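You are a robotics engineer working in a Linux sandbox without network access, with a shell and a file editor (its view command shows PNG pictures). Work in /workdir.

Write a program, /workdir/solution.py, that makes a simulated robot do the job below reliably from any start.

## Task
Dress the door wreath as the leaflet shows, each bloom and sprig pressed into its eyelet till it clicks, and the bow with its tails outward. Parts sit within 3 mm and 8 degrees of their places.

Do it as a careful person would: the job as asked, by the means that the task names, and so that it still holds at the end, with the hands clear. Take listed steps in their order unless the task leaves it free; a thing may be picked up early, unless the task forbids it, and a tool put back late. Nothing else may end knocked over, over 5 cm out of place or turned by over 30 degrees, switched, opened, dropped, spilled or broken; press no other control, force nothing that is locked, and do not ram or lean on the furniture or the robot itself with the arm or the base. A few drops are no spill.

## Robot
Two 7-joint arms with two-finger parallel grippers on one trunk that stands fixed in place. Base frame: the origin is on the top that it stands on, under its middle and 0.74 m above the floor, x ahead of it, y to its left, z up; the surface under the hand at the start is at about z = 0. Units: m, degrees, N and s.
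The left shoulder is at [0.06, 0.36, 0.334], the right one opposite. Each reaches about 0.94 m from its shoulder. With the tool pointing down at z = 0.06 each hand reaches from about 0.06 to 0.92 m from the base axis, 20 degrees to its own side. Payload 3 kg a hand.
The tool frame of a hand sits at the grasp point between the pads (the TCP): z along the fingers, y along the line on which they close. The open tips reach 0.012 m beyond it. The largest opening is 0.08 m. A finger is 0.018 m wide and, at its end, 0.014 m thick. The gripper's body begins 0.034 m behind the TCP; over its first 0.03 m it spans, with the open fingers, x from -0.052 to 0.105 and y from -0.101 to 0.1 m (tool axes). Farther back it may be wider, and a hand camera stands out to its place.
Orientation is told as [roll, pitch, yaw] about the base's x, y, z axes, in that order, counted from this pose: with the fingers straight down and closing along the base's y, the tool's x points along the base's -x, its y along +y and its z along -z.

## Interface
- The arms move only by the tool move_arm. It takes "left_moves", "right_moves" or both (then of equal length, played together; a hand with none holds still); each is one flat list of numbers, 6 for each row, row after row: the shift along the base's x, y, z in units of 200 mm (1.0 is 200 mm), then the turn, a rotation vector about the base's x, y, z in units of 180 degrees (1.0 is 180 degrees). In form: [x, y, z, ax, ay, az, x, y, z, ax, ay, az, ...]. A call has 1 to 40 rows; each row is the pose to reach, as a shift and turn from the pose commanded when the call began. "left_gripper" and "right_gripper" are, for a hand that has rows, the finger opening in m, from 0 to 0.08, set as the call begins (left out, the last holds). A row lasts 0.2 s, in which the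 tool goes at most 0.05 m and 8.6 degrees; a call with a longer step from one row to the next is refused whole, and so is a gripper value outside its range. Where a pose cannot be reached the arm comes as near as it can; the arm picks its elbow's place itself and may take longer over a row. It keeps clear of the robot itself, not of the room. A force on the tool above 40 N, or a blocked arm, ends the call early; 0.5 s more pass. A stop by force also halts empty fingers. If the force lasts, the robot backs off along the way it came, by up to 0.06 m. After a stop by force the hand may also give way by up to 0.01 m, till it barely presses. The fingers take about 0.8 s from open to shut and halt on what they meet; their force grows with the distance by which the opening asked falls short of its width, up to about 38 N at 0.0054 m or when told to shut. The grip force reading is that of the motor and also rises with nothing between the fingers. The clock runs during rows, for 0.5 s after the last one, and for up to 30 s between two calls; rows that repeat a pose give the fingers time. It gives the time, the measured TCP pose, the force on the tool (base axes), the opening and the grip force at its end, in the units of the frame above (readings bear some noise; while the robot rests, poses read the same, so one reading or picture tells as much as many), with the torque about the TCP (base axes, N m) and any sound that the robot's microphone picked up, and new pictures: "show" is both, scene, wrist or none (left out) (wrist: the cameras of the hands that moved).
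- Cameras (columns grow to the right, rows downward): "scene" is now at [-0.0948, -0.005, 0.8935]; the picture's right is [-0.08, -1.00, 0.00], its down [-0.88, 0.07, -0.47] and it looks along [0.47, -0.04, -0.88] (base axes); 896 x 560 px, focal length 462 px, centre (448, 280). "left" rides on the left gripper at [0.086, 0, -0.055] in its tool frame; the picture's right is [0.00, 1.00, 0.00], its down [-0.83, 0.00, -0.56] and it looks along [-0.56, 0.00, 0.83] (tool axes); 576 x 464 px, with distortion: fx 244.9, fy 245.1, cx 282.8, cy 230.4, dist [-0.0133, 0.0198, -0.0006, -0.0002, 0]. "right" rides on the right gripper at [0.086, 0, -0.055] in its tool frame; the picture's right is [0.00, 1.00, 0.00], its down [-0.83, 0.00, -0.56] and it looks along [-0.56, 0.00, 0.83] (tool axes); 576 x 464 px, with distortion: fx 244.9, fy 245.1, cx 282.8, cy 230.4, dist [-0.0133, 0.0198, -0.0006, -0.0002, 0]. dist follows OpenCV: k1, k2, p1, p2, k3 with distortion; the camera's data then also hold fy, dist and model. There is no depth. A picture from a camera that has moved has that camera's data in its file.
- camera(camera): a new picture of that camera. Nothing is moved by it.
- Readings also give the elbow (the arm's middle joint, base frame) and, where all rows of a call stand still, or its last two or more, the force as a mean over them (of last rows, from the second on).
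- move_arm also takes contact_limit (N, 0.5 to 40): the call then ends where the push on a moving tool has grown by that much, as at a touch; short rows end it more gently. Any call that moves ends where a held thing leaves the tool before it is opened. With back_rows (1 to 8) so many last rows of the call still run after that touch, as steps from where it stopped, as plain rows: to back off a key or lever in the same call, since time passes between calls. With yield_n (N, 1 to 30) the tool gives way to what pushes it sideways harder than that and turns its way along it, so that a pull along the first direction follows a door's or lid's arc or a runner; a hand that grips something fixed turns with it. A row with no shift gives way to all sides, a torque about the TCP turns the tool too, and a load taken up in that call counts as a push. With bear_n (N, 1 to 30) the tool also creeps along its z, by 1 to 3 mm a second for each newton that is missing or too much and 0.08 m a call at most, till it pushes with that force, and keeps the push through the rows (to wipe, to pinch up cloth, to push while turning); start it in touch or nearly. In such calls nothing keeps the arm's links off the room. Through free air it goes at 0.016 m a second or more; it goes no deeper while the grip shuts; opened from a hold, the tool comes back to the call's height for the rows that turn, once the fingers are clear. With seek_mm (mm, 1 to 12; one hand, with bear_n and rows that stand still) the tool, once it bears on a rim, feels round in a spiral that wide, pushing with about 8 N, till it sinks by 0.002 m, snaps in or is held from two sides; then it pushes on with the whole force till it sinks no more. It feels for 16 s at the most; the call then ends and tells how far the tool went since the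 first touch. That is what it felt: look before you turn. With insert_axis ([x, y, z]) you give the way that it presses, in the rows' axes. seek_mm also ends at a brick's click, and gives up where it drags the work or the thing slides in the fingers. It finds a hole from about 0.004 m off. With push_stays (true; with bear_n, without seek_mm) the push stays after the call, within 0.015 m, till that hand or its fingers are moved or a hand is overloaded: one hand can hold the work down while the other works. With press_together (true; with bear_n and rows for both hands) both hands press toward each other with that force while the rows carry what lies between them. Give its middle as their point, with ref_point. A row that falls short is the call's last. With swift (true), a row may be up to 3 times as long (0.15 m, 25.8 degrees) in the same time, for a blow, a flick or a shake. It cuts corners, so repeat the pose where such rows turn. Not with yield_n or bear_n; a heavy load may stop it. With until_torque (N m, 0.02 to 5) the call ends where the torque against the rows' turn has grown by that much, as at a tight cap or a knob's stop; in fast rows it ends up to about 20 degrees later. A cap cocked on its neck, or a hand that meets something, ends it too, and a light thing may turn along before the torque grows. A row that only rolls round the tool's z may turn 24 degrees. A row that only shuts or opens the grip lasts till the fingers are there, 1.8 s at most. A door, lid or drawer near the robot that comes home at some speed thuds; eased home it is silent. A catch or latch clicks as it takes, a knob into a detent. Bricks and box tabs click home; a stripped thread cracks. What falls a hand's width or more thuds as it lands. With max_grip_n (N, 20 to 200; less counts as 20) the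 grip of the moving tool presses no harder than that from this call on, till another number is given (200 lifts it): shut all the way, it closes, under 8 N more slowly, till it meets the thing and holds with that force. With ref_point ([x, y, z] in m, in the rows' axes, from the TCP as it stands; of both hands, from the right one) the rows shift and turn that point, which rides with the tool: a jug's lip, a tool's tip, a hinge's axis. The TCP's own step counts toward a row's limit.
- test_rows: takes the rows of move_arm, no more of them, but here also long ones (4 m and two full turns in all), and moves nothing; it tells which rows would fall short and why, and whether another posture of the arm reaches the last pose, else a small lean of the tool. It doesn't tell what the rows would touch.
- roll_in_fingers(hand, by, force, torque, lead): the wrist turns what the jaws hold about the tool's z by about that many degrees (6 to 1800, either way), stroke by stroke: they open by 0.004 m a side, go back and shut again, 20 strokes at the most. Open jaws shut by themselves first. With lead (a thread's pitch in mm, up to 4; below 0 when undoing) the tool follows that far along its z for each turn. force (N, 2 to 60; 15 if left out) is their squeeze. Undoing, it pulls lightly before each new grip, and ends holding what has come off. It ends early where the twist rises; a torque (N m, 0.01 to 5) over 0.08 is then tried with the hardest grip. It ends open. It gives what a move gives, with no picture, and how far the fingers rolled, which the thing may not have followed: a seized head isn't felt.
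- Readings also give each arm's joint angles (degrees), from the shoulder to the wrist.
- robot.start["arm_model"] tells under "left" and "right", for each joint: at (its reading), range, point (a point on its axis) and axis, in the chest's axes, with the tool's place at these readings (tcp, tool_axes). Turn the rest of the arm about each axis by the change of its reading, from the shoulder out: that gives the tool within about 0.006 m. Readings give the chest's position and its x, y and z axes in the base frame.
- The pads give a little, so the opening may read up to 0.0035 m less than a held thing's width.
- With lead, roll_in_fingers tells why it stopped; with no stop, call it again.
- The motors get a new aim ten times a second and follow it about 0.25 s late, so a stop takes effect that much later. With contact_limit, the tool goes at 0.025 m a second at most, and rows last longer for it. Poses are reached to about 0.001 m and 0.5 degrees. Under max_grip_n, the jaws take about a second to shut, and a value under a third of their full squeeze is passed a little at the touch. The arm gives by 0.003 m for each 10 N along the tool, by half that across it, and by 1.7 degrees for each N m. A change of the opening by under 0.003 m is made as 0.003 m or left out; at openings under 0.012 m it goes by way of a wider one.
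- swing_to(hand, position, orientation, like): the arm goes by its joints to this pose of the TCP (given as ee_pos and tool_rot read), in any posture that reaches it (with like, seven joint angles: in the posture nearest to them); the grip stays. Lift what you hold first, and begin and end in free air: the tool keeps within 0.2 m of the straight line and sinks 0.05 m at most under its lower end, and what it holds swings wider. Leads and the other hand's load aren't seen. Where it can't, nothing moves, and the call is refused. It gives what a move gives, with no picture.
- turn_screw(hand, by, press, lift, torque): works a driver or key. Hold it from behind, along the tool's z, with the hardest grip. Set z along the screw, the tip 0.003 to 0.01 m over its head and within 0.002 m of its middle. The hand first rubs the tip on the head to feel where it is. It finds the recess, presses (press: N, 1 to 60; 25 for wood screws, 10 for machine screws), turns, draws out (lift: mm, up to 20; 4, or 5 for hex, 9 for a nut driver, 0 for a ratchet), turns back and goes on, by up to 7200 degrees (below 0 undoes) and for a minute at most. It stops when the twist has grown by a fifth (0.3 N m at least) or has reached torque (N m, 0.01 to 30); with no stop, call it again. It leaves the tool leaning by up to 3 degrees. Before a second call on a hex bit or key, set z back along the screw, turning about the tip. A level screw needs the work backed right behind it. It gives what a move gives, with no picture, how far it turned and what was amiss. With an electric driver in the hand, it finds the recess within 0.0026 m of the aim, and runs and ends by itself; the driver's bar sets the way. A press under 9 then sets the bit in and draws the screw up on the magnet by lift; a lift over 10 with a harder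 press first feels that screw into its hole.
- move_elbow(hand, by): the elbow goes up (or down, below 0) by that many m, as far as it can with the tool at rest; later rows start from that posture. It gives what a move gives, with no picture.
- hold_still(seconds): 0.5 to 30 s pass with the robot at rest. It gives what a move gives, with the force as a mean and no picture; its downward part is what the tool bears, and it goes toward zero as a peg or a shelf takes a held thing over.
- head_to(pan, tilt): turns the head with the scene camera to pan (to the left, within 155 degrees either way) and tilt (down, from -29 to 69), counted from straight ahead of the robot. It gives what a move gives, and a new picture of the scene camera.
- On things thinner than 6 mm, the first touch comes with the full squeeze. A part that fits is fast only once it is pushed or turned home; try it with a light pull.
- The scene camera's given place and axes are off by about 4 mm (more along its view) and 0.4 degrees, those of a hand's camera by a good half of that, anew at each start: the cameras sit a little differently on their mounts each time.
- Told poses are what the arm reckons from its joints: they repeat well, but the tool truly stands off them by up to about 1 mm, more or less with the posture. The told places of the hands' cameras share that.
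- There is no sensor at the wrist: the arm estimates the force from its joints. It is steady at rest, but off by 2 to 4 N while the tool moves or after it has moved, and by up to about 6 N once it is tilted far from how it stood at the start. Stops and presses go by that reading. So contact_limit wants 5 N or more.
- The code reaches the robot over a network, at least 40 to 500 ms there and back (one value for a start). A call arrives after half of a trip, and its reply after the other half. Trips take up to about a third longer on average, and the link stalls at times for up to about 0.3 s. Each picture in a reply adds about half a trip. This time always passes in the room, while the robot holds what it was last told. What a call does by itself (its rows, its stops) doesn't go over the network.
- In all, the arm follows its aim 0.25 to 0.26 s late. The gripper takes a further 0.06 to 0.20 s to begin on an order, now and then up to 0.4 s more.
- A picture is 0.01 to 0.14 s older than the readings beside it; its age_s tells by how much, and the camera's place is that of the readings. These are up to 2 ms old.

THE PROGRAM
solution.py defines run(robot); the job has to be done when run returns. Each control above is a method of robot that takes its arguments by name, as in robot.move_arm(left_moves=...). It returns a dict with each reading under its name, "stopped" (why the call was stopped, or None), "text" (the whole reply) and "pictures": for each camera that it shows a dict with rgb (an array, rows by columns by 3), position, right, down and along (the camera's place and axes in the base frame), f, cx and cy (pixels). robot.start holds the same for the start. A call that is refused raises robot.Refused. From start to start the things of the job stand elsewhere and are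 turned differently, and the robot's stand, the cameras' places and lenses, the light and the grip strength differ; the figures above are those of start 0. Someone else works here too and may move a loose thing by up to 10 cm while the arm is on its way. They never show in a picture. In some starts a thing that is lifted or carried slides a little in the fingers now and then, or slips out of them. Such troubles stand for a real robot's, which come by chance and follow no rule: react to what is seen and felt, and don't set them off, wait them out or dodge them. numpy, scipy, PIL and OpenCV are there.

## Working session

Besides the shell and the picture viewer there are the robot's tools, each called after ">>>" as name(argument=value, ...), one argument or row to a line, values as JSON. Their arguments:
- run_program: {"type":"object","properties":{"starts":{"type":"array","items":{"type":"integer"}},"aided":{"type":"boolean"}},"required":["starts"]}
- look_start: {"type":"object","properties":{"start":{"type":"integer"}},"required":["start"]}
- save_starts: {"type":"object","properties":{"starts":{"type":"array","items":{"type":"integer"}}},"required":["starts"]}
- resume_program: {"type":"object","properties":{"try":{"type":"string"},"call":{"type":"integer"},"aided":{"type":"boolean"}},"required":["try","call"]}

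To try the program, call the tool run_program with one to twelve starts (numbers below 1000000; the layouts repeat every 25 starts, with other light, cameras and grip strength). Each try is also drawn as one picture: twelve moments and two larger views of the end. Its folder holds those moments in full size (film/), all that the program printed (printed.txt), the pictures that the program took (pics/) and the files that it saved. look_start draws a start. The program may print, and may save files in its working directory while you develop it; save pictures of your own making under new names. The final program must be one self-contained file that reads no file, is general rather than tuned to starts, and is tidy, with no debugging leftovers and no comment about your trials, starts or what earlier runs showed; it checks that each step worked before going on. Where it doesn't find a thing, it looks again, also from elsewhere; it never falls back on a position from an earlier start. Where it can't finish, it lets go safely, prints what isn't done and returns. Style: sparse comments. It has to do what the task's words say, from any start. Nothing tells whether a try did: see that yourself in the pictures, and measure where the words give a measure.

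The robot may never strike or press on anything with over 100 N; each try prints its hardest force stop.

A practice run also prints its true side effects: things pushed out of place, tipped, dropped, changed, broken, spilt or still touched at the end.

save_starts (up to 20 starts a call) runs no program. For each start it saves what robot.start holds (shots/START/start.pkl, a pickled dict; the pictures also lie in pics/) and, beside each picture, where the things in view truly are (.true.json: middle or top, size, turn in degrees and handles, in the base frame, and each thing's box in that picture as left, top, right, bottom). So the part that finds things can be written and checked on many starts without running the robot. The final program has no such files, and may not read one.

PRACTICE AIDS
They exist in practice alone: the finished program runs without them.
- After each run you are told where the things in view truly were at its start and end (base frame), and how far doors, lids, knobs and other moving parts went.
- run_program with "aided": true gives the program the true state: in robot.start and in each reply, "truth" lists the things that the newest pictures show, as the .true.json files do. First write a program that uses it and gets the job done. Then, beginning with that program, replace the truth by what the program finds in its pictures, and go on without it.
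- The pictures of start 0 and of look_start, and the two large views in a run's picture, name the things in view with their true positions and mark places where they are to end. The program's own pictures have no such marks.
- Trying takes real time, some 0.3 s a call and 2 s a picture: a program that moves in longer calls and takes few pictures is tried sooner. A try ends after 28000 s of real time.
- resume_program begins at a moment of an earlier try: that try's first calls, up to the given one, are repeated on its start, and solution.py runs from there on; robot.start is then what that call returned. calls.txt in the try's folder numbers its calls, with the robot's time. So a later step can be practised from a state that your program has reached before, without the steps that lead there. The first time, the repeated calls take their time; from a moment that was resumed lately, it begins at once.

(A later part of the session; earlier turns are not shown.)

```bash
cd /workdir && cat src/f_find.py src/g_world.py
```

```text
# ---------------------------------------------------------------- finding things on the table

RING_TOP, BOARD_TOP, BOARD_HALF = 0.0203, 0.018, np.array([0.14, 0.102])
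CARD = np.array([(0, -.21, .01), (0, .21, .01), (.157, .21, .263), (.157, -.21, .263)])
ORDER = ('bow', 'sprig', 'red rose', 'pompom', 'pink rose')
# The leaflet's pattern, from the bow's slot round either half of the ring; the ring's x points at the slot.
PATTERN = ('sprig', 'red rose', 'pompom', 'pink rose', 'sprig', 'pink rose', 'pompom', 'red rose')
SEAT_KINDS = ['bow'] + [kind for kind in PATTERN for _ in range(2)]
SEATS = np.array([(0.119, 0, RING_TOP)] + [spin(2, side * rad(31 + 19.867 * k)) @ [0.114 if k % 2 else 0.122, 0, RING_TOP]
                                           for k in range(8) for side in (1, -1)])
Find = namedtuple('Find', 'kind centre strength length')
PITCH = 0.002
XS, YS = np.arange(-0.12, 0.9, PITCH), np.arange(-1.0, 1.0, PITCH)


def placed(spots):
    spots = np.asarray(spots, float)
    return frame(spots * [1, 1, 0], spin(2, spots[..., 2]))


def search(score, *axes):
    """The place (x, y, turn) with the best score, from a grid that is then narrowed."""
    spots, steps = lattice(*axes), np.array([axis[1] - axis[0] if len(axis) > 1 else 0 for axis in axes])
    for _ in range(5):
        scores = np.concatenate([score(placed(spots[i:i + 8000])) for i in range(0, len(spots), 8000)])
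        steps = steps / 2
        best, spots = spots[scores.argmax()], spots[scores.argmax()] + lattice(*[range(-2, 3)] * 3) * steps
    return placed(best), scores.max()


def read(chart, points):
    cells = ((points[..., 1::-1] - [YS[0], XS[0]]) / PITCH).astype(np.float32)
    return cv2.remap(chart, cells, None, cv2.INTER_LINEAR)


def circle(radius, count):
    return spin(2, np.linspace(0, 2 * np.pi, count, endpoint=False)) @ [radius, 0, 0]


def rim(points, count):
    return np.vstack([np.linspace(a, b, count, endpoint=False) for a, b in zip(points, np.roll(points, 1, 0))])


def charts(pictures, height):
    return [picture.sample(plane(XS, YS, height)) for picture in pictures]


def merged(layers):
    """Mean of charts, each with its weights."""
    total = sum(weight for _, weight in layers)
    return np.float32(sum(chart * weight for chart, weight in layers) / np.maximum(total, 0.5))


def find_table(pictures):
    """Lowest and highest x and y of the table's top."""
    wood = merged([((1 - greyness(tone)) * (np.abs(hue(tone)) < 0.15), shown) for tone, shown in charts(pictures, 0.0)])
    solid = cv2.morphologyEx(np.uint8(wood > 0.6), cv2.MORPH_OPEN, np.ones((9, 9)))
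    _, labels, stats, _ = cv2.connectedComponentsWithStats(cv2.dilate(solid, np.ones((21, 21))))
    rows, columns = np.nonzero(solid * (labels == 1 + stats[1:, 4].argmax()))
    return np.percentile(np.c_[XS[rows], YS[columns]], (0.3, 99.7), axis=0)


def find_leaflet(picture, table):
    middle = CARD.mean(0)
    inner, outer = (rim(middle + (CARD - middle) * scale, 10) for scale in ([.96, .975, .96], [1.1, 1.06, 1.1]))

    def paper(poses, points):
        tone, shown = picture.sample(carry(poses, points))
        return greyness(tone) + 2 * np.clip(tone[..., 2], -0.6, 0.6), shown

    def score(poses):
        (inside, a), (outside, b) = paper(poses, inner), paper(poses, outer)
        return (np.clip(inside - outside, -0.6, 0.6) * a * b).mean(1)

    return search(score, np.arange(table[1, 0] - 0.34, table[1, 0] - 0.08, 0.007), np.arange(*table[:, 1], 0.007),
                  rad(np.arange(-9, 10, 3)))[0]


def find_boards(pictures, table):
    grey = merged([(greyness(tone) - 0.5, shown) for tone, shown in charts(pictures, BOARD_TOP)])
    square = np.array([(1, 1, 0), (1, -1, 0), (-1, -1, 0), (-1, 1, 0)])
    inner, outer = (rim(square * np.r_[BOARD_HALF + margin, 0], 6) for margin in (-0.007, 0.007))
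    grey, boards = blur(grey, 2.5), []

    def score(poses):
        taken = sum(norm(poses[:, :3, 3] - board[:3, 3], axis=1) < 0.2 for board in boards)
        return (read(grey, carry(poses, inner)) - read(grey, carry(poses, outer))).mean(1) - taken

    for _ in range(2):
        board, fit = search(score, np.arange(0.1, table[1, 0] - 0.1, 0.01), np.arange(*table[:, 1], 0.01),
                            rad(np.arange(-90, 90, 6)))
        if fit > 0.25:
            boards.append(board)
    return boards


def find_ring(pictures, filled, near=None):
    """The ring's pose: first from its dark band, then from its holes and the parts on it."""
    layers = charts(pictures, RING_TOP)
    light = merged([(np.clip(tone[..., 2], -0.6, 0.2) * (1 - greyness(tone)), shown) for tone, shown in layers])
    band = [circle(radius, 24) for radius in (0.08, 0.1, 0.132, 0.152)]

    def round_score(poses):
        inner, low, high, outer = (read(light, carry(poses, points)) for points in band)
        return (np.clip(inner - low, -0.3, 0.3) + np.clip(outer - high, -0.3, 0.3)).mean(1)

    if near is None:
        near = search(round_score, np.arange(0.1, 0.7, 0.006), np.arange(-0.6, 0.6, 0.006), [0])[0]
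        turns = rad(np.arange(0, 360, 2.0))
    else:
        turns = heading(near) + rad(np.arange(-8, 9, 2.0))
    free = np.array([seat not in filled for seat in range(len(SEATS))])
    tints = np.array([{'sprig': -1, 'pompom': 0}.get(kind, 1) for kind in SEAT_KINDS]) * ~free
    fits = []
    for (tone, shown), (above, shown_above) in zip(layers, charts(pictures, RING_TOP + 0.013)):
        spots = np.clip(np.abs(blur(tone[..., 2], 4.5) - blur(tone[..., 2], 1.6)), 0, 0.3) * shown
        spots, tint = np.float32(spots - blur(spots, 6)), blur(np.clip(hue(above), -0.4, 0.4) * shown_above, 4)

        def seat_score(poses):
            seats = carry(poses, SEATS)
            return (read(spots, seats) * free + 0.4 * read(tint, seats) * tints).mean(1)

        fits.append(search(seat_score, *(near[:2, 3, None] + np.arange(-0.016, 0.017, 0.004)), turns))
    return max(fits, key=lambda fit: fit[1])[0]


def on_board(boards, points, margin=0.0):
    inside = np.zeros(np.shape(points)[:-1], bool)
    for board in boards:
        inside |= (np.abs((points - board[:3, 3]) @ board[:3, :2]) < BOARD_HALF + margin).all(-1)
    return inside


def length_of(layers, i, j):
    """Length of the red patch at a cell, in the picture that shows it shortest."""
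    lengths = []
    for red, weight in layers:
        window = np.s_[max(i - 30, 0):i + 31, max(j - 30, 0):j + 31]
        _, labels = cv2.connectedComponents(cv2.dilate(np.uint8(red[window] > 0.3), np.ones((3, 3))))
        label = labels[min(i, 30), min(j, 30)]
        if weight[i, j] > 0.95 and label:
            lengths.append(max(cv2.minAreaRect(np.argwhere(labels == label).astype(np.float32))[1]) * PITCH)
    return min(lengths, default=0.0)


def find_parts(pictures, table, boards):
    """Kind, centre and strength of everything that looks like a part, the strongest first."""
    disc = cv2.getStructuringElement(cv2.MORPH_ELLIPSE, (15, 15)).astype(np.float32)
    cells = plane(XS, YS, 0.026)
    over_board = on_board(boards, cells, -0.02)
    layers, reds = {'warm': [], 'red': [], 'sprig': [], 'pompom': []}, []
    for tone, shown in charts(pictures, 0.026):
        def mean(chart):
            return cv2.filter2D(np.float32(chart * shown), -1, disc / disc.sum())

        tint, share = hue(tone), mean(1)
        rough = np.maximum(ramp(bumps(tone, 1.0), 0.015, 0.05), 0.7 * over_board)
        cream = rough * (1 - greyness(tone)) * ramp(np.abs(blur(tint, 3)), 0.2, 0.1)
        looks = ramp(tint, 0.2, 0.5), ramp(tone[..., 0] + tone[..., 1], 0.4, 0.9), greenness(tone), cream
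        for name, chart in zip(layers, looks):
            layers[name].append((mean(chart) / np.maximum(share, 0.4), ramp(share, 0.4, 0.9)))
        reds.append((looks[0], share))
    maps = {name: merged(layer) for name, layer in layers.items()}
    inside = ((cells[..., :2] > table[0] - 0.02) & (cells[..., :2] < table[1] + 0.02)).all(-1)
    found = []
    for name in ('warm', 'sprig', 'pompom'):
        chart = blur(maps[name], 2.5) * inside
        for i, j in np.argwhere((chart == cv2.dilate(chart, np.ones((15, 15)))) & (chart > 0.12)):
            kind = name if name != 'warm' else 'red rose' if maps['red'][i, j] > 0.35 * maps[name][i, j] else 'pink rose'
            found.append(Find(kind, cells[i, j], chart[i, j], length_of(reds, i, j) if kind == 'red rose' else 0))
    return sorted(found, key=lambda find: -find.strength)


def find_eyelets(picture, ring, seats):
    """Pixels of the open eyelets that show, by seat."""
    steps = np.arange(-55, 56) * 0.0002
    radius = np.hypot(*np.meshgrid(steps[30:-30], steps[30:-30])) - 0.0032
    edge = radius * np.exp(-(radius / 0.0006) ** 2)
    edge = np.float32(np.where(edge > 0, edge / edge[edge > 0].sum(), -edge / edge[edge < 0].sum()))
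    found = {}
    for seat in set(seats) - {0}:
        sheet = plane(steps, steps, 0.0) + carry(ring, SEATS)[seat]
        tone, shown = picture.sample(sheet)
        scores = cv2.matchTemplate(np.log(np.exp(tone[..., 2]) + 0.06), edge, cv2.TM_CCORR)
        i, j = np.unravel_index(scores.argmax(), scores.shape)
        disc = np.s_[i + 5:i + 46, j + 5:j + 46]
        if 0 < min(i, j) and max(i, j) < 60 and scores[i, j] > 0.2 and shown[disc].all() and abs(hue(tone[disc]).mean() + 0.2) < 0.35:
            found[seat] = picture.pixels(sheet[i + 25, j + 25])
    return found


# ---------------------------------------------------------------- what is known of the table

STEM_LENGTH, SEATED_DEPTH, BOARD_FLOOR = 0.012, 0.0118, 0.006


class Part:
    """A part that is not on the ring yet; a pegged one still stands in its hole in a board."""

    def __init__(self, kind, centre, pose=None):
        self.kind, self.centre, self.pose, self.pegged, self.failures = kind, centre, pose, False, 0

    def place(self, pose):
        self.centre, self.pose = core(pose), pose

    def solid(self):
        if self.pose is None:
            radius = 0.034 if self.kind == 'bow' else 0.013
            return Solid(frame((*self.centre[:2], 0.022)), (radius, 1, 0.018), 0.009, 0)
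        if self.kind == 'bow':
            return Solid(self.pose @ frame((0, 0.012, 0.0215)), (0.0335, 0.022, 0.0075), 0.002)
        return Solid(self.pose @ frame((0, 0, 0.027)), (0.0105, 1, 0.006), 0.008, 0)

    def hull(self):
        return corners(self.solid()) if self.pose is None else carry(self.pose @ frame(CORE), (OUTLINE[self.kind] - CORE) * 1.15)


class World:
    def __init__(self):
        self.table = self.leaflet = self.ring = None
        self.boards, self.parts, self.filled, self.mistaken = [], [], set(), []

    def card(self):
        return carry(self.leaflet, CARD.mean(0) + (CARD - CARD.mean(0)) * 1.06)

    def free(self, kind=None):
        return [seat for seat, name in enumerate(SEAT_KINDS) if seat not in self.filled and kind in (None, name)]

    def seat(self, seat, turn=0.0):
        """Pose of a part that sits home; the bow's tails point away from the ring's middle."""
        return self.ring @ frame(SEATS[seat] - SEATED_DEPTH * Z, spin(2, np.asarray(turn) - np.pi / 2))

    def seated(self):
        return [Part(SEAT_KINDS[seat], core(self.seat(seat)), self.seat(seat)) for seat in self.filled]

    def floor(self, points, margin=0.0):
        return BOARD_TOP * on_board(self.boards, points, margin)

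    def over_ring(self, point, margin):
        return abs(norm((point - self.ring[:3, 3])[:2]) - 0.116) < 0.023 + margin

    def seat_under(self, part):
        """The eyelet of its own kind in which a part stands without having clicked, if any."""
        for seat in self.free(part.kind):
            off = inverse(self.seat(seat)) @ part.pose
            if norm(off[:2, 3]) < 0.004 and off[2, 3] < 0.01 and leaning(off) < rad(20) and (seat or off[0, 0] > 0):
                return seat

    def room(self):
        """The table, the walls along its far and right edges, the shelf above it and the leaflet."""
        far, right = self.table[1, 0], self.table[0, 1]
        leaflet = Solid(frame((far, 0, 0)), (0.24, 2, 0.28))
        if self.leaflet is not None:
            far, slope = min(far, self.leaflet[0, 3] + 0.19), CARD[3] - CARD[0]
            face = self.leaflet @ frame(CARD.mean(0), spin(1, np.arctan2(slope[0], slope[2])))
            leaflet = Solid(face @ frame((0.1, 0, 0)), (0.1, 0.21, norm(slope) / 2), 0.012)
        return [Solid(frame((0, 0, -1)), (2, 2, 1)), Solid(frame((far + 1, 0, 0)), (1, 2, 2), 0.012), leaflet,
                Solid(frame((0, right - 1, 0)), (2, 1, 2), 0.012), Solid(frame((far + 0.77, 0, 1.68)), (1, 2, 1), 0.01)]

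    def things(self, but=None):
        return ([Solid(self.ring @ frame((0, 0, 0.01)), (0.023, 1, 0.0103), 0, 0.116)] +
                [Solid(board @ frame((0, 0, 0.008)), (*BOARD_HALF, 0.009), 0.001) for board in self.boards] +
                [part.solid() for part in self.parts + self.seated() if part is not but])

    def take_stock(self, pictures):
        """Lists the parts that are not on the ring yet; those that have not moved keep what is known of them."""
        def mistaken(kind, find):
            return any(kind == name and norm(find.centre - centre) < 0.02 for name, centre in self.mistaken)

        seated = [part.solid() for part in self.seated()]
        finds = [find for find in find_parts(pictures, self.table, self.boards)
                 if all(distance(solid, find.centre) > 0.008 for solid in seated)]
        parts, reds = [], [find for find in finds if find.kind == 'red rose' and not mistaken('bow', find)]
        if reds and self.free('bow'):
            bow = min(reds, key=lambda find: find.strength - max(find.length - 0.046, 0) / 0.02)
            loops = [find for find in reds if norm(find.centre - bow.centre) < 0.05 and abs(find.length - bow.length) < 0.004]
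            parts.append(Part('bow', np.mean([find.centre for find in loops], 0)))
        twin = {'red rose': 'pink rose', 'pink rose': 'red rose'}
        finds = [find._replace(kind=twin.get(find.kind)) if mistaken(find.kind, find) else find for find in finds]
        for kind in ('red rose', 'pink rose', 'sprig', 'pompom'):
            same = [find for find in finds if find.kind == kind and all(norm(find.centre - part.centre) > 0.03 for part in parts)]
            if kind == 'pompom':
                same.sort(key=lambda find: 0.4 * self.over_ring(find.centre, 0.017) - find.strength)
            parts += [Part(kind, find.centre) for find in same[:len(self.free(kind))]]
        self.parts = [next((old for old in self.parts if old.kind == part.kind and
                            norm((old.centre - part.centre)[:2]) < 0.012), part) for part in parts]
```

```bash
cd /workdir && cat src/h_job.py
```

```text
# ---------------------------------------------------------------- looking

def pointing(position, yaw=0.0, pitch=0.0):
    """A tool that points down, turned about the vertical and leant so that its camera rises."""
    return frame(position, spin(2, yaw) @ spin(1, pitch) @ DOWN)


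class Watcher:
    """Moves the hands about above the table and keeps the picture of the world up to date."""

    def __init__(self, robot):
        self.robot, self.arms, self.world = robot, Arms(robot), World()
        self.mount = {hand: inverse(self.arms.tool(hand)) @ camera_pose(robot.start['pictures'][hand]) for hand in HANDS}
        self.wood, self.rest = {}, {}
        self.hand = self.held = self.grip = None

    def space(self, hand, solids=None, skin=None):
        """Room for a hand among these solids; by default, for travelling above everything on the table."""
        if skin is None:
            skin = hand_skin(self.arms.width(hand))
            if self.held:
                points = carry(inverse(self.grip), OUTLINE[self.held.kind][::3])
                skin = np.vstack([skin, np.c_[points, np.full(len(points), 0.002)]])
        other = OTHER[hand]
        joints = self.rest[other] if other == self.hand else self.arms.joints(other)
        return Space(hand, self.world.room() + (solids or [Solid(frame((0, 0, -1)), (2, 2, 1.055))]), joints, skin)

    def use(self, hand):
        """Makes this the working hand; the other one rests out of the way."""
        if self.hand not in (None, hand):
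            self.arms.travel(self.space(self.hand), self.rest[self.hand])
        self.hand = hand

    def travel(self, hand, joints):
        self.use(hand)
        self.arms.travel(self.space(hand), joints)

    def picture(self, camera, reply=None):
        arms = self.arms
        data = (reply or arms.reply)['pictures'][camera]
        covers = robot_covers({hand: arms.joints(hand) for hand in HANDS}, {hand: arms.width(hand) for hand in HANDS}, camera)
        pose = camera_pose(data)
        if camera in HANDS:
            pose = arms.tool(camera) @ self.mount[camera]
            covers += finger_covers(arms.tool(camera), arms.width(camera))
        if self.world.leaflet is not None:
            covers.append(self.world.card())
        picture = Picture(data, pose, covers, self.wood.get(camera))
        self.wood[camera] = picture.wood
        return picture

    def view(self, hands, target, before=(), reach=0.17):
        """A list with a picture of the target from a side other than those before; empty if no hand gets there."""
        options, used = [], [(target - old.pose[:3, 3]) / norm(target - old.pose[:3, 3]) for old in before]
        for hand in hands:
            space, near = self.space(hand), self.arms.joints(hand)
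            for yaw in rad(np.arange(-180, 180, 30)):
                for pitch, length in ((0, 1), (-15, 1.15), (20, 1.15), (0, 1.4), (40, 1.3), (20, 1.8)):
                    axes = pointing((0, 0, 0), yaw, rad(pitch))
                    eye = axes @ self.mount[hand]
                    sightline = eye[:3, :3] @ [0, -0.07, 1]
                    tool = shifted(axes, target - eye[:3, 3] - reach * length * sightline)
                    new = min([norm(sightline - old) for old in used], default=1)
                    if new < 0.4 or space.hand_gap(tool) < 0.015:
                        continue
                    joints, costs = space.ranked(tool, near)
                    if len(joints):
                        options.append((costs[0] + 0.6 * (hand != self.hand) + length - 2 * min(new, 0.85), hand, joints[0]))
                        break
        if not options:
            return []
        _, hand, joints = min(options, key=lambda option: option[0])
        self.travel(hand, joints)
        self.arms.go(hand, show='wrist')
        return [self.picture(hand)]

    def view_ring(self, hands, before=()):
        return self.view(hands, carry(self.world.ring, [[0, 0, RING_TOP]])[0], before, 0.21)

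    def prepare(self):
        """Brings both hands to rest high up, where their cameras and the head's overlook the table."""
        arms, world = self.arms, self.world
        world.table = find_table([self.picture('scene', self.robot.head_to(pan=0, tilt=65))])
        for hand in HANDS:
            arms.go(hand, pointing((0.38, np.clip(arms.aim[hand][1, 3], -0.36, 0.5), 0.34)), step=0.04, opening=0.056)
            space = self.space(hand)
            self.rest[hand] = space.ranked(pointing((0.27, SHOULDER[hand][1], 0.5), 0, rad(15)))[0][0]
            arms.travel(space, self.rest[hand])

    def survey(self, thorough=False):
        """Finds everything anew; a thorough survey also looks into the corners and round the robot's feet."""
        self.use(None)
        world, pictures = self.world, [self.picture('scene', self.robot.head_to(pan=0, tilt=65))]
        self.arms.reply = self.robot.move_arm(left_moves=[0.0] * 6, right_moves=[0.0] * 6, show='wrist')
        pictures += [self.picture(hand) for hand in HANDS]
        world.table = find_table(pictures)
        world.leaflet = find_leaflet(pictures[0], world.table)
        for picture in pictures:
            picture.cover([world.card()])
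        world.boards = find_boards(pictures, world.table)
        known, world.ring = world.ring, find_ring(pictures, world.filled)
        if known is not None and np.less(apart(known, world.ring), (0.014, rad(5))).all():
            world.ring = known
        if known is not None and (thorough or world.ring is not known):
            for picture in self.view_ring(HANDS):
                world.ring = find_ring([picture], world.filled, world.ring)
                self.check_ring(picture)
                pictures.append(picture)
        if thorough:
            (_, right), (far, left) = world.table
            for spot in ((0.05, 0.16), (0.05, -0.16), (0.05, 0.56), (0.05, -0.56), (far - 0.2, left - 0.15), (far - 0.2, right + 0.15)):
                pictures += self.view(HANDS, np.r_[spot, 0.02], reach=0.26)
        world.take_stock(pictures)

    def calibrate(self):
        """Finds the ring's exact pose and how each camera sits on its hand, from eyelets seen from three sides."""
        world, seen = self.world, []
        for hand in HANDS:
            pictures = []
            for _ in range(3):
                pictures += self.view_ring([hand], pictures)
            for picture in pictures:
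                ring = find_ring([picture], world.filled, world.ring)
                seen.append((hand, picture, picture.pose, find_eyelets(picture, ring, world.free())))
        if sum(len(eyelets) >= 6 for *_, eyelets in seen) < 4:
            raise Setback('the ring does not show clearly')

        def residuals(x):
            seats, out = carry(world.ring @ placed(x[12:]), SEATS), [x[:12] / np.tile([0.006] * 3 + [0.012] * 3, 2)]
            for hand, picture, pose, eyelets in seen:
                picture.pose = nudge(pose, x[6 * HANDS.index(hand):][:6])
                out += [picture.pixels(seats[seat]) - pixel for seat, pixel in eyelets.items()]
            return np.concatenate(out)

        fit = least_squares(residuals, np.zeros(15), loss='soft_l1', f_scale=0.7, x_scale=1e-3)
        if np.median(np.abs(fit.fun[12:])) > 0.6:
            raise Setback('the views of the ring do not agree')
        self.mount = {hand: nudge(self.mount[hand], fit.x[6 * i:][:6]) for i, hand in enumerate(HANDS)}
        world.ring = world.ring @ placed(fit.x[12:])
        return fit

    def check_ring(self, picture, seat=0):
        """Corrects the ring's pose by its open eyelets, above all those near a seat; false if they do not bear it out."""
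        world = self.world
        eyelets = find_eyelets(picture, world.ring, world.free())

        def residuals(x):
            seats = carry(world.ring @ placed(x), SEATS)
            return np.concatenate([x / [0.005, 0.005, 0.01]] + [
                (picture.pixels(seats[other]) - pixel) / (0.4 + 8 * norm(SEATS[other] - SEATS[seat]))
                for other, pixel in eyelets.items()])

        fit = least_squares(residuals, np.zeros(3), loss='cauchy', f_scale=2, x_scale=1e-3)
        agreed = [other for other, miss in zip(eyelets, norm(fit.fun[3:].reshape(-1, 2), axis=1)) if miss < 2.5]
        if len(agreed) > 0.6 * len(eyelets) and (seat in agreed or len(agreed) >= 3):
            world.ring = world.ring @ placed(fit.x)
            return len(agreed)
        return False

    def sights(self, pictures, part, pitch=0.0007):
        world = self.world
        covers = [other.hull() for other in world.parts + world.seated() if other.centre is not part.centre and
                  norm(other.centre - part.centre) > 0.01 and
                  (other.kind in ('sprig', 'bow') or part.kind in ('bow', other.kind) or 'rose' in part.kind and 'rose' in other.kind)]
        floor = RING_TOP if world.over_ring(part.centre, -0.008) else world.floor(part.centre, -0.02)
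        radius = 0.062 if part.kind == 'bow' else 0.044
        return [Sight(picture, part.kind, part.centre, radius, covers, pitch, floor) for picture in pictures]

    def missing(self, part):
        self.world.mistaken.append((part.kind, part.centre))
        return Setback('the %s is not where it was seen' % part.kind)

    def spot(self, picture, part):
        """Moves a part's centre to where this picture shows it."""
        world = self.world
        others = [other.solid() for other in world.parts + world.seated() if other is not part]
        finds = [find for find in find_parts([picture], world.table, world.boards)
                 if find.kind == part.kind.replace('bow', 'red rose') and
                 norm(find.centre - part.centre) < (0.02 if part.pegged else 0.07) and
                 all(distance(solid, find.centre) > 0 for solid in others)]
        if not finds:
            raise self.missing(part)
        best = max(finds, key=lambda find: find.strength - 6 * norm(find.centre - part.centre))
        span = 0.05 if part.kind == 'bow' else 0.001
        part.centre = np.mean([find.centre for find in finds if norm(find.centre - best.centre) < span], 0)

    def measure(self, pictures, part):
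        """Sets a resting part's pose from close pictures."""
        world, sights = self.world, self.sights(pictures, part)
        pose = stance(part.centre * [1, 1, 0] + CORE + BOARD_FLOOR * Z, 0, 0) if part.pegged else locate(sights, part.kind, part.centre)
        pegged = on_board(world.boards, pose[:3, 3], -0.01)
        if leaning(pose) < rad(15) and (pegged or part.kind != 'bow') and not world.over_ring(part.centre, 0):
            height = part.pegged * BOARD_FLOOR or min([0, BOARD_FLOOR, BOARD_TOP] * np.array(pegged), key=lambda z: abs(z - pose[2, 3]))
            pose = settle(sights, pose, lambda trial: np.r_[200 * trial[:2, 2], 8000 * (trial[2, 3] - height)], (8, 4, 2))[0]
        fits = [sight.overlap(pose) for sight in sights]
        if np.mean(fits) < 0.55 or fits[-1] < 0.45:
            raise self.missing(part)
        part.place(pose)
        return fits

    def feel(self, picture):
        """Updates how the held part sits in the fingers and tells how well that matches the picture."""
        tool, part, before = self.arms.tool(self.hand), self.held, inverse(self.grip)
        part.place(tool @ before)
        sights, into = self.sights([picture], part, 0.00045), inverse(tool)

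        # One camera cannot tell a shift along the tool's x from one along its z.
        def belief(trial):
            now = into @ trial
            turn = rotvec(now[:3, :3] @ before[:3, :3].T)
            return np.r_[(core(now) - core(before)) * [30000, 0, 3000], 8000 * core(now)[1], turn * [60, 300, 60]]

        part.place(settle(sights, part.pose, belief, (8, 4, 2))[0])
        self.grip = inverse(part.pose) @ tool
        picture.cover([part.hull()])
        return sights[0].overlap(part.pose)
```

```bash
cd /workdir && cat src/i_job.py
```

```text
# ---------------------------------------------------------------- the job

HOVER, NEAR = 0.075, 0.035
OPENING = {kind: 0.08 if kind == 'bow' else 0.056 for kind in ORDER}
WIDTH = {kind: 0.07 if kind == 'bow' else 0.035 for kind in ORDER}
Stop = namedtuple('Stop', 'cost tool joints index')
Plan = namedtuple('Plan', 'cost hand grip stop true')


def true_grips(kind):
    """Tool poses in a part's frame that pinch its head's widest round, their lean from its axis and their flaws."""
    waist = {'bow': 0.023, 'sprig': 0.022, 'pompom': 0.023}.get(kind, 0.029)
    turns = (90, 270) if kind == 'bow' else range(0, 360, 15)
    turn, lean, across, deep = lattice(rad(turns), rad(np.arange(-175, 180, 5)), (-.006, 0, .006), (0, .003, .0065, .0095)).T
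    axes = spin(2, turn) @ spin(1, lean) @ DOWN
    flaws = 200 * np.abs(across) + 150 * np.abs(deep - max(0.0285 - waist, 0.002)) + 1.0 * (deep > 0.008)
    return frame(waist * Z - across[:, None] * axes[:, :, 0] - deep[:, None] * axes[:, :, 2], axes), lean, flaws


def rough_grips(part):
    """Level pinches of a part however it lies, good only for taking it out of a tight spot, and their flaws."""
    yaw, pitch, across, deep = lattice(rad(np.arange(0, 360, 10)), rad(np.arange(-30, 61, 5)), (-.005, 0, .005), (.002, .005, .008)).T
    tools = pointing(part.solid().pose[:3, 3], yaw, pitch)
    tools = shifted(tools, -across[:, None] * tools[:, :3, 0] - deep[:, None] * tools[:, :3, 2])
    return inverse(part.pose) @ tools, 200 * np.abs(across) + 150 * deep + 4 * np.abs(tools[:, :3, 1] @ part.pose[:3, 2])


def slant(tools):
    return np.arccos(np.clip(-tools[..., 2, 2], -1, 1))


class Job(Watcher):
    def __init__(self, robot):
        super().__init__(robot)
        self.shunned = []

    def best_stop(self, space, tools, costs):
        """The best of these tool poses that the arm can come straight down to, with the joints above it."""
        near, best, tried = self.arms.joints(space.hand), None, []
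        for index in costs.argsort():
            if np.isinf(costs[index]) or len(tried) > 250 or (best and costs[index] > best.cost - 1.0):
                break
            if tried and np.abs(tools[tried] - tools[index]).max((1, 2)).min() < 0.05:
                continue
            tried.append(index)
            for joints, strain in list(zip(*space.ranked(tools[index], near)))[:12:4]:
                path = follow(space.hand, joints, shifted(tools[index], HOVER * Z), 3)
                if path is not None and space.body_gap(path).min() > 0:
                    if not best or costs[index] + strain < best.cost:
                        best = Stop(costs[index] + strain, tools[index], path[-1], index)
                    break
        return best

    def plan_seat(self, hand, kind, grip):
        world = self.world
        turns = [0.0] if kind == 'bow' else rad(np.arange(0, 360, 10))
        seats = [(seat, turn) for seat in world.free(kind) for turn in turns]
        tools = np.array([world.seat(seat, turn) for seat, turn in seats]) @ grip
        space = self.space(hand, world.things(self.held), hand_skin(min(WIDTH[kind] + 0.008, 0.08)))
        stop = self.best_stop(space, tools, space.tightness(tools, 0.0015))
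        return stop and (stop, *seats[stop.index])

    def plan_grip(self, part):
        """The best grip that can seat the part, else one that can stand it up, else one that can move it at all."""
        spaces = [self.space(hand, self.world.things(part), hand_skin(OPENING[part.kind])) for hand in HANDS]

        def rate(grips, costs):
            tools = part.pose @ grips
            usable = slant(tools) < rad(62)
            usable[usable] = skin_gap([part.solid()], tools[usable], hand_skin(OPENING[part.kind] + 0.004)) > 0.001
            for tool in self.shunned:
                usable &= np.abs(tools - tool).max((1, 2)) > 0.15
            costs = np.where(usable, costs + 2 * slant(tools) ** 2, np.inf)
            costs[usable] += spaces[0].tightness(tools[usable], 0.002)
            return tools, costs

        grips, lean, flaws = true_grips(part.kind)
        beyond = np.maximum(np.maximum(lean - rad(45), -lean - rad(28)), 0)
        tools, costs = rate(grips, flaws + 2 * np.abs(lean + rad(10)) + 12 * beyond)
        plans = []
        for space in spaces:
            left = costs.copy()
            for _ in range(6):
                stop = self.best_stop(space, tools, left)
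                if not stop:
                    break
                seat = self.plan_seat(space.hand, part.kind, grips[stop.index])
                plans.append(Plan(stop.cost + (seat[0].cost if seat else 12), space.hand, grips[stop.index], stop, True))
                if seat or beyond[stop.index] > rad(15):
                    break
                left[np.abs(lean - lean[stop.index]) < rad(7)] = np.inf
        if not plans:
            grips, flaws = rough_grips(part)
            tools, costs = rate(grips, flaws)
            stops = [(space.hand, self.best_stop(space, tools, costs)) for space in spaces]
            plans = [Plan(stop.cost, hand, grips[stop.index], stop, False) for hand, stop in stops if stop]
        if not plans:
            raise Setback('the %s is out of reach' % part.kind)
        return min(plans, key=lambda plan: plan.cost + 0.5 * (plan.hand != self.hand))

    def grasp(self, part):
        """Looks at a part closely and shuts the fingers on it; true if the grip is one that can press it home."""
        arms, pictures = self.arms, []
        if part.pegged:
            part.pose = stance(part.centre * [1, 1, 0] + CORE + BOARD_FLOOR * Z, 0, 0)
        else:
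            for _ in range(2):
                for picture in self.view(HANDS, part.centre, pictures):
                    self.spot(picture, part)
                    pictures.append(picture)
            if not pictures:
                raise Setback('no hand gets a look at the %s' % part.kind)
            self.measure(pictures, part)
        for _ in range(3):
            planned, plan = part.pose, self.plan_grip(part)
            hand = plan.hand
            self.travel(hand, plan.stop.joints)
            arms.go(hand, shifted(plan.stop.tool, HOVER * Z), opening=OPENING[part.kind], hold=1, show='wrist')
            pictures.append(self.picture(hand))
            if part.pegged:
                self.spot(pictures[-1], part)
            self.measure(pictures, part)
            if (norm(core(planned) - part.centre) < (0.012 if part.pegged else 0.004) and
                    planned[:3, 2] @ part.pose[:3, 2] > np.cos(rad(8))):
                break

        def target():
            pose = part.pose
            if part.kind != 'bow':
                pose = frame(pose[:3, 3], rotation(np.cross(planned[:3, 2], pose[:3, 2])) @ planned[:3, :3])
            return pose @ plan.grip

        if not arms.reaches(hand, shifted(target(), NEAR * Z), target()):
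            self.shunned.append(plan.stop.tool)
            raise Setback('the %s arm does not get down to the %s' % (hand, part.kind))
        arms.go(hand, shifted(target(), NEAR * Z), show='wrist', step=0.02)
        self.measure(pictures + [self.picture(hand)], part)
        if not arms.go(hand, shifted(target(), 0.028 * Z), target(), step=0.005, contact_limit=8):
            self.shunned.append(plan.stop.tool)
            raise Setback('the %s hand touched something beside the %s' % (hand, part.kind))
        arms.go(hand, opening=0)
        self.held, self.grip = part, inverse(part.pose) @ arms.tool(hand)
        self.world.parts.remove(part)
        self.check_hold()
        return plan.true and abs(arms.width(hand) - WIDTH[part.kind]) < 0.005

    def check_hold(self):
        if self.held and self.arms.width(self.hand) < 0.003:
            kind, self.held = self.held.kind, None
            raise Setback('the %s is not in the fingers' % kind)

    def lift(self, height=HOVER):
        start = self.arms.aim[self.hand]
        self.arms.go(self.hand, shifted(start, 0.018 * Z), step=0.006)
        self.arms.go(self.hand, shifted(start, height * Z), show='wrist')
        self.check_hold()
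        return self.picture(self.hand)

    def let_go(self):
        arms, hand = self.arms, self.hand
        arms.go(hand, shifted(arms.tool(hand), 0.0003 * Z))
        arms.go(hand, opening=min(max(arms.width(hand), WIDTH[self.held.kind]) + 0.009, 0.08), hold=1)
        self.held = None
        return self.lift()

    def above(self, seat, height):
        """Tool pose that holds the part upright with its tip so high over a seat."""
        pose = self.arms.aim[self.hand] @ inverse(self.grip)
        upright = rotation(np.cross(pose[:3, 2], Z)) @ pose[:3, :3]
        if seat == 0:
            upright = self.world.seat(0)[:3, :3]
        return frame(carry(self.world.ring, SEATS)[seat] + height * Z, upright) @ self.grip

    def depth(self):
        """How far the held part's tip is below the ring's top."""
        return RING_TOP - (self.arms.tool(self.hand) @ inverse(self.grip))[2, 3]

    def enter(self, stop, seat):
        """Brings the held part's stem into the mouth of an eyelet; true if it went in."""
        arms, hand = self.arms, self.hand
        self.travel(hand, stop.joints)
        for height in (0.045, 0.012):
            arms.go(hand, self.above(seat, height), show='wrist')
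            self.check_hold()
            picture = self.picture(hand)
            if self.feel(picture) < 0.45:
                raise Setback('the %s has turned in the fingers' % self.held.kind)
            if not self.check_ring(picture, seat) and height > 0.03:
                raise Setback('the ring is not where it was')
        arms.go(hand, self.above(seat, 0.004), step=0.005)
        arms.go(hand, self.above(seat, -0.0045), step=0.003, contact_limit=7)
        self.check_hold()
        if self.depth() < 0.0018:
            arms.go(hand, hold=1, bear_n=8, seek_mm=4, insert_axis=[0, 0, -1])
        return self.depth() > 0.0018

    def press(self, seat):
        """Presses the held part home, lets go and checks that it sits there."""
        arms, world, hand, part = self.arms, self.world, self.hand, self.held
        arms.go(hand, shifted(arms.tool(hand), (self.depth() - SEATED_DEPTH - 0.0075) * Z), step=0.003, contact_limit=26)
        home = 'snap' in arms.heard or (part.failures and self.depth() > SEATED_DEPTH - 0.001)
        arms.heard = ''
        part.place(arms.tool(hand) @ inverse(self.grip))
        picture = self.let_go()
        if not home:
            world.parts.append(part)
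            raise Setback('the %s did not click' % part.kind)
        world.filled.add(seat)
        self.check_ring(picture, seat)
        if self.sights([picture], part)[0].overlap(part.pose) < 0.4:
            raise Setback('the %s does not show in its eyelet' % part.kind)

    def set_down(self):
        """Puts the held part on a clear spot, as nearly upright as the hand can turn it."""
        arms, world, hand, part = self.arms, self.world, self.hand, self.held
        (_, right), (far, left) = world.table
        spots = lattice(np.arange(0.14, far - 0.12, 0.02), np.arange(right + 0.15, left - 0.12, 0.02), [0])
        spots[:, 2] = world.floor(spots)
        raised = spots[:, 2] > 0
        spots = spots[~raised | on_board(world.boards, spots, -0.05)]
        solids = world.room()[1:] + world.things() + MAST + ROBOT
        flat = clearance(solids, spots[:, None] + 0.012 * Z, np.zeros(1), 0.1)
        tall = clearance([solid for solid in solids if solid.half[0] != BOARD_HALF[0]], spots[:, None] + 0.012 * Z, np.zeros(1), 0.1)
        worth = (40 * np.where(spots[:, 2] > 0, tall - 0.02, flat) - 2 * norm(spots - arms.tool(hand)[:3, 3], axis=1) -
                 6 * np.abs(norm((spots - SHOULDER[hand])[:, :2], axis=1) - 0.38) - 40 * np.maximum(0.24 - spots[:, 0], 0) ** 2)
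        held = inverse(self.grip)
        pitches = np.r_[rad(np.arange(-35, 56, 5)), np.arctan2(held[0, 2], -held[2, 2])]
        index, yaw, pitch = lattice(worth.argsort()[::-1][:16:2], rad(np.arange(-180, 180, 20)), pitches).T
        spots, worth = spots[index.astype(int)], worth[index.astype(int)]
        tools = pointing(spots, yaw, pitch)
        lowest = carry(tools @ held, OUTLINE[part.kind])[..., 2].min(-1)
        tools = shifted(tools, np.c_[(spots - core(tools @ held))[:, :2], spots[:, 2] - lowest])
        tilt = leaning(tools @ held)
        costs = worth.max() - worth + np.where(tilt < rad(4), 0, 4 + 8 * np.abs(tilt - rad(50)))
        space = self.space(hand, world.things(), hand_skin(min(WIDTH[part.kind] + 0.01, 0.08)))
        stop = self.best_stop(space, tools, costs + space.tightness(tools, 0.0015))
        if not stop:
            raise Setback('no room to set the %s down' % part.kind)
        self.travel(hand, stop.joints)
        arms.go(hand, shifted(stop.tool, 0.012 * Z))
        self.check_hold()
        arms.go(hand, shifted(stop.tool, -0.002 * Z), step=0.002, contact_limit=6)
        part.place(arms.tool(hand) @ held)
        part.pegged = False
        self.let_go()
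        world.parts.append(part)

    def fit(self, part):
        """Takes a part to its eyelet, setting it down in between where the grip has to change."""
        for _ in range(5):
            true = self.grasp(part)
            seat = self.world.seat_under(part)
            self.arms.heard = ''
            if seat is not None:
                return self.press(seat)
            picture = self.lift()
            for _ in range(3 if true and self.feel(picture) > 0.45 else 0):
                plan = self.plan_seat(self.hand, part.kind, self.grip)
                if not plan:
                    break
                stop, seat, _ = plan
                if self.enter(stop, seat):
                    return self.press(seat)
                self.lift(0.06)
            self.set_down()
        raise Setback('the %s does not go in' % part.kind)

    def clear_hand(self):
        """Raises the working hand off the table and puts down what it holds."""
        if self.hand:
            arms = self.arms
            if arms.width(self.hand) < 0.003:
                self.held = None
            arms.go(self.hand, shifted(arms.tool(self.hand), max(0.1 - arms.tool(self.hand)[2, 3], 0) * Z), step=0.008)
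            if self.held:
                self.set_down()
            arms.go(self.hand, opening=0.056)

    def persist(self, step, times):
        """Tries a step; after each setback the hand is cleared and the table looked over anew."""
        for attempt in range(times):
            try:
                if attempt:
                    self.clear_hand()
                    self.survey(thorough=self.short)
                    self.short = False
                step()
                return True
            except Setback as setback:
                print('Setback:', setback)
        return False

    def fit_next(self, kind):
        world = self.world
        parts = [part for part in world.parts if part.kind == kind]
        if not parts:
            self.short, world.mistaken = True, []
            raise Setback('no %s in sight' % kind)
        part = min(parts, key=lambda part: (part.failures, part.pegged, (part.centre[1] > world.ring[1, 3]) != (self.hand == 'left')))
        try:
            self.fit(part)
        except Setback:
            part.failures, part.pegged = part.failures + 1, False
            raise

    def dress(self):
        world, self.short = self.world, False
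        self.prepare()
        self.survey()
        for part in world.parts:
            part.pegged = part.kind != 'bow' and bool(on_board(world.boards, part.centre, -0.02))
        if self.persist(self.calibrate, 3):
            for kind in ORDER:
                while world.free(kind) and self.persist(lambda: self.fit_next(kind), 7):
                    pass
        self.clear_hand()
        self.use(None)


def run(robot):
    job = Job(robot)
    try:
        job.dress()
    except (Setback, robot.Refused) as setback:
        print('Stopped:', setback)
    for kind in ORDER:
        if job.world.free(kind):
            print('Not done: %d x %s' % (len(job.world.free(kind)), kind))
```

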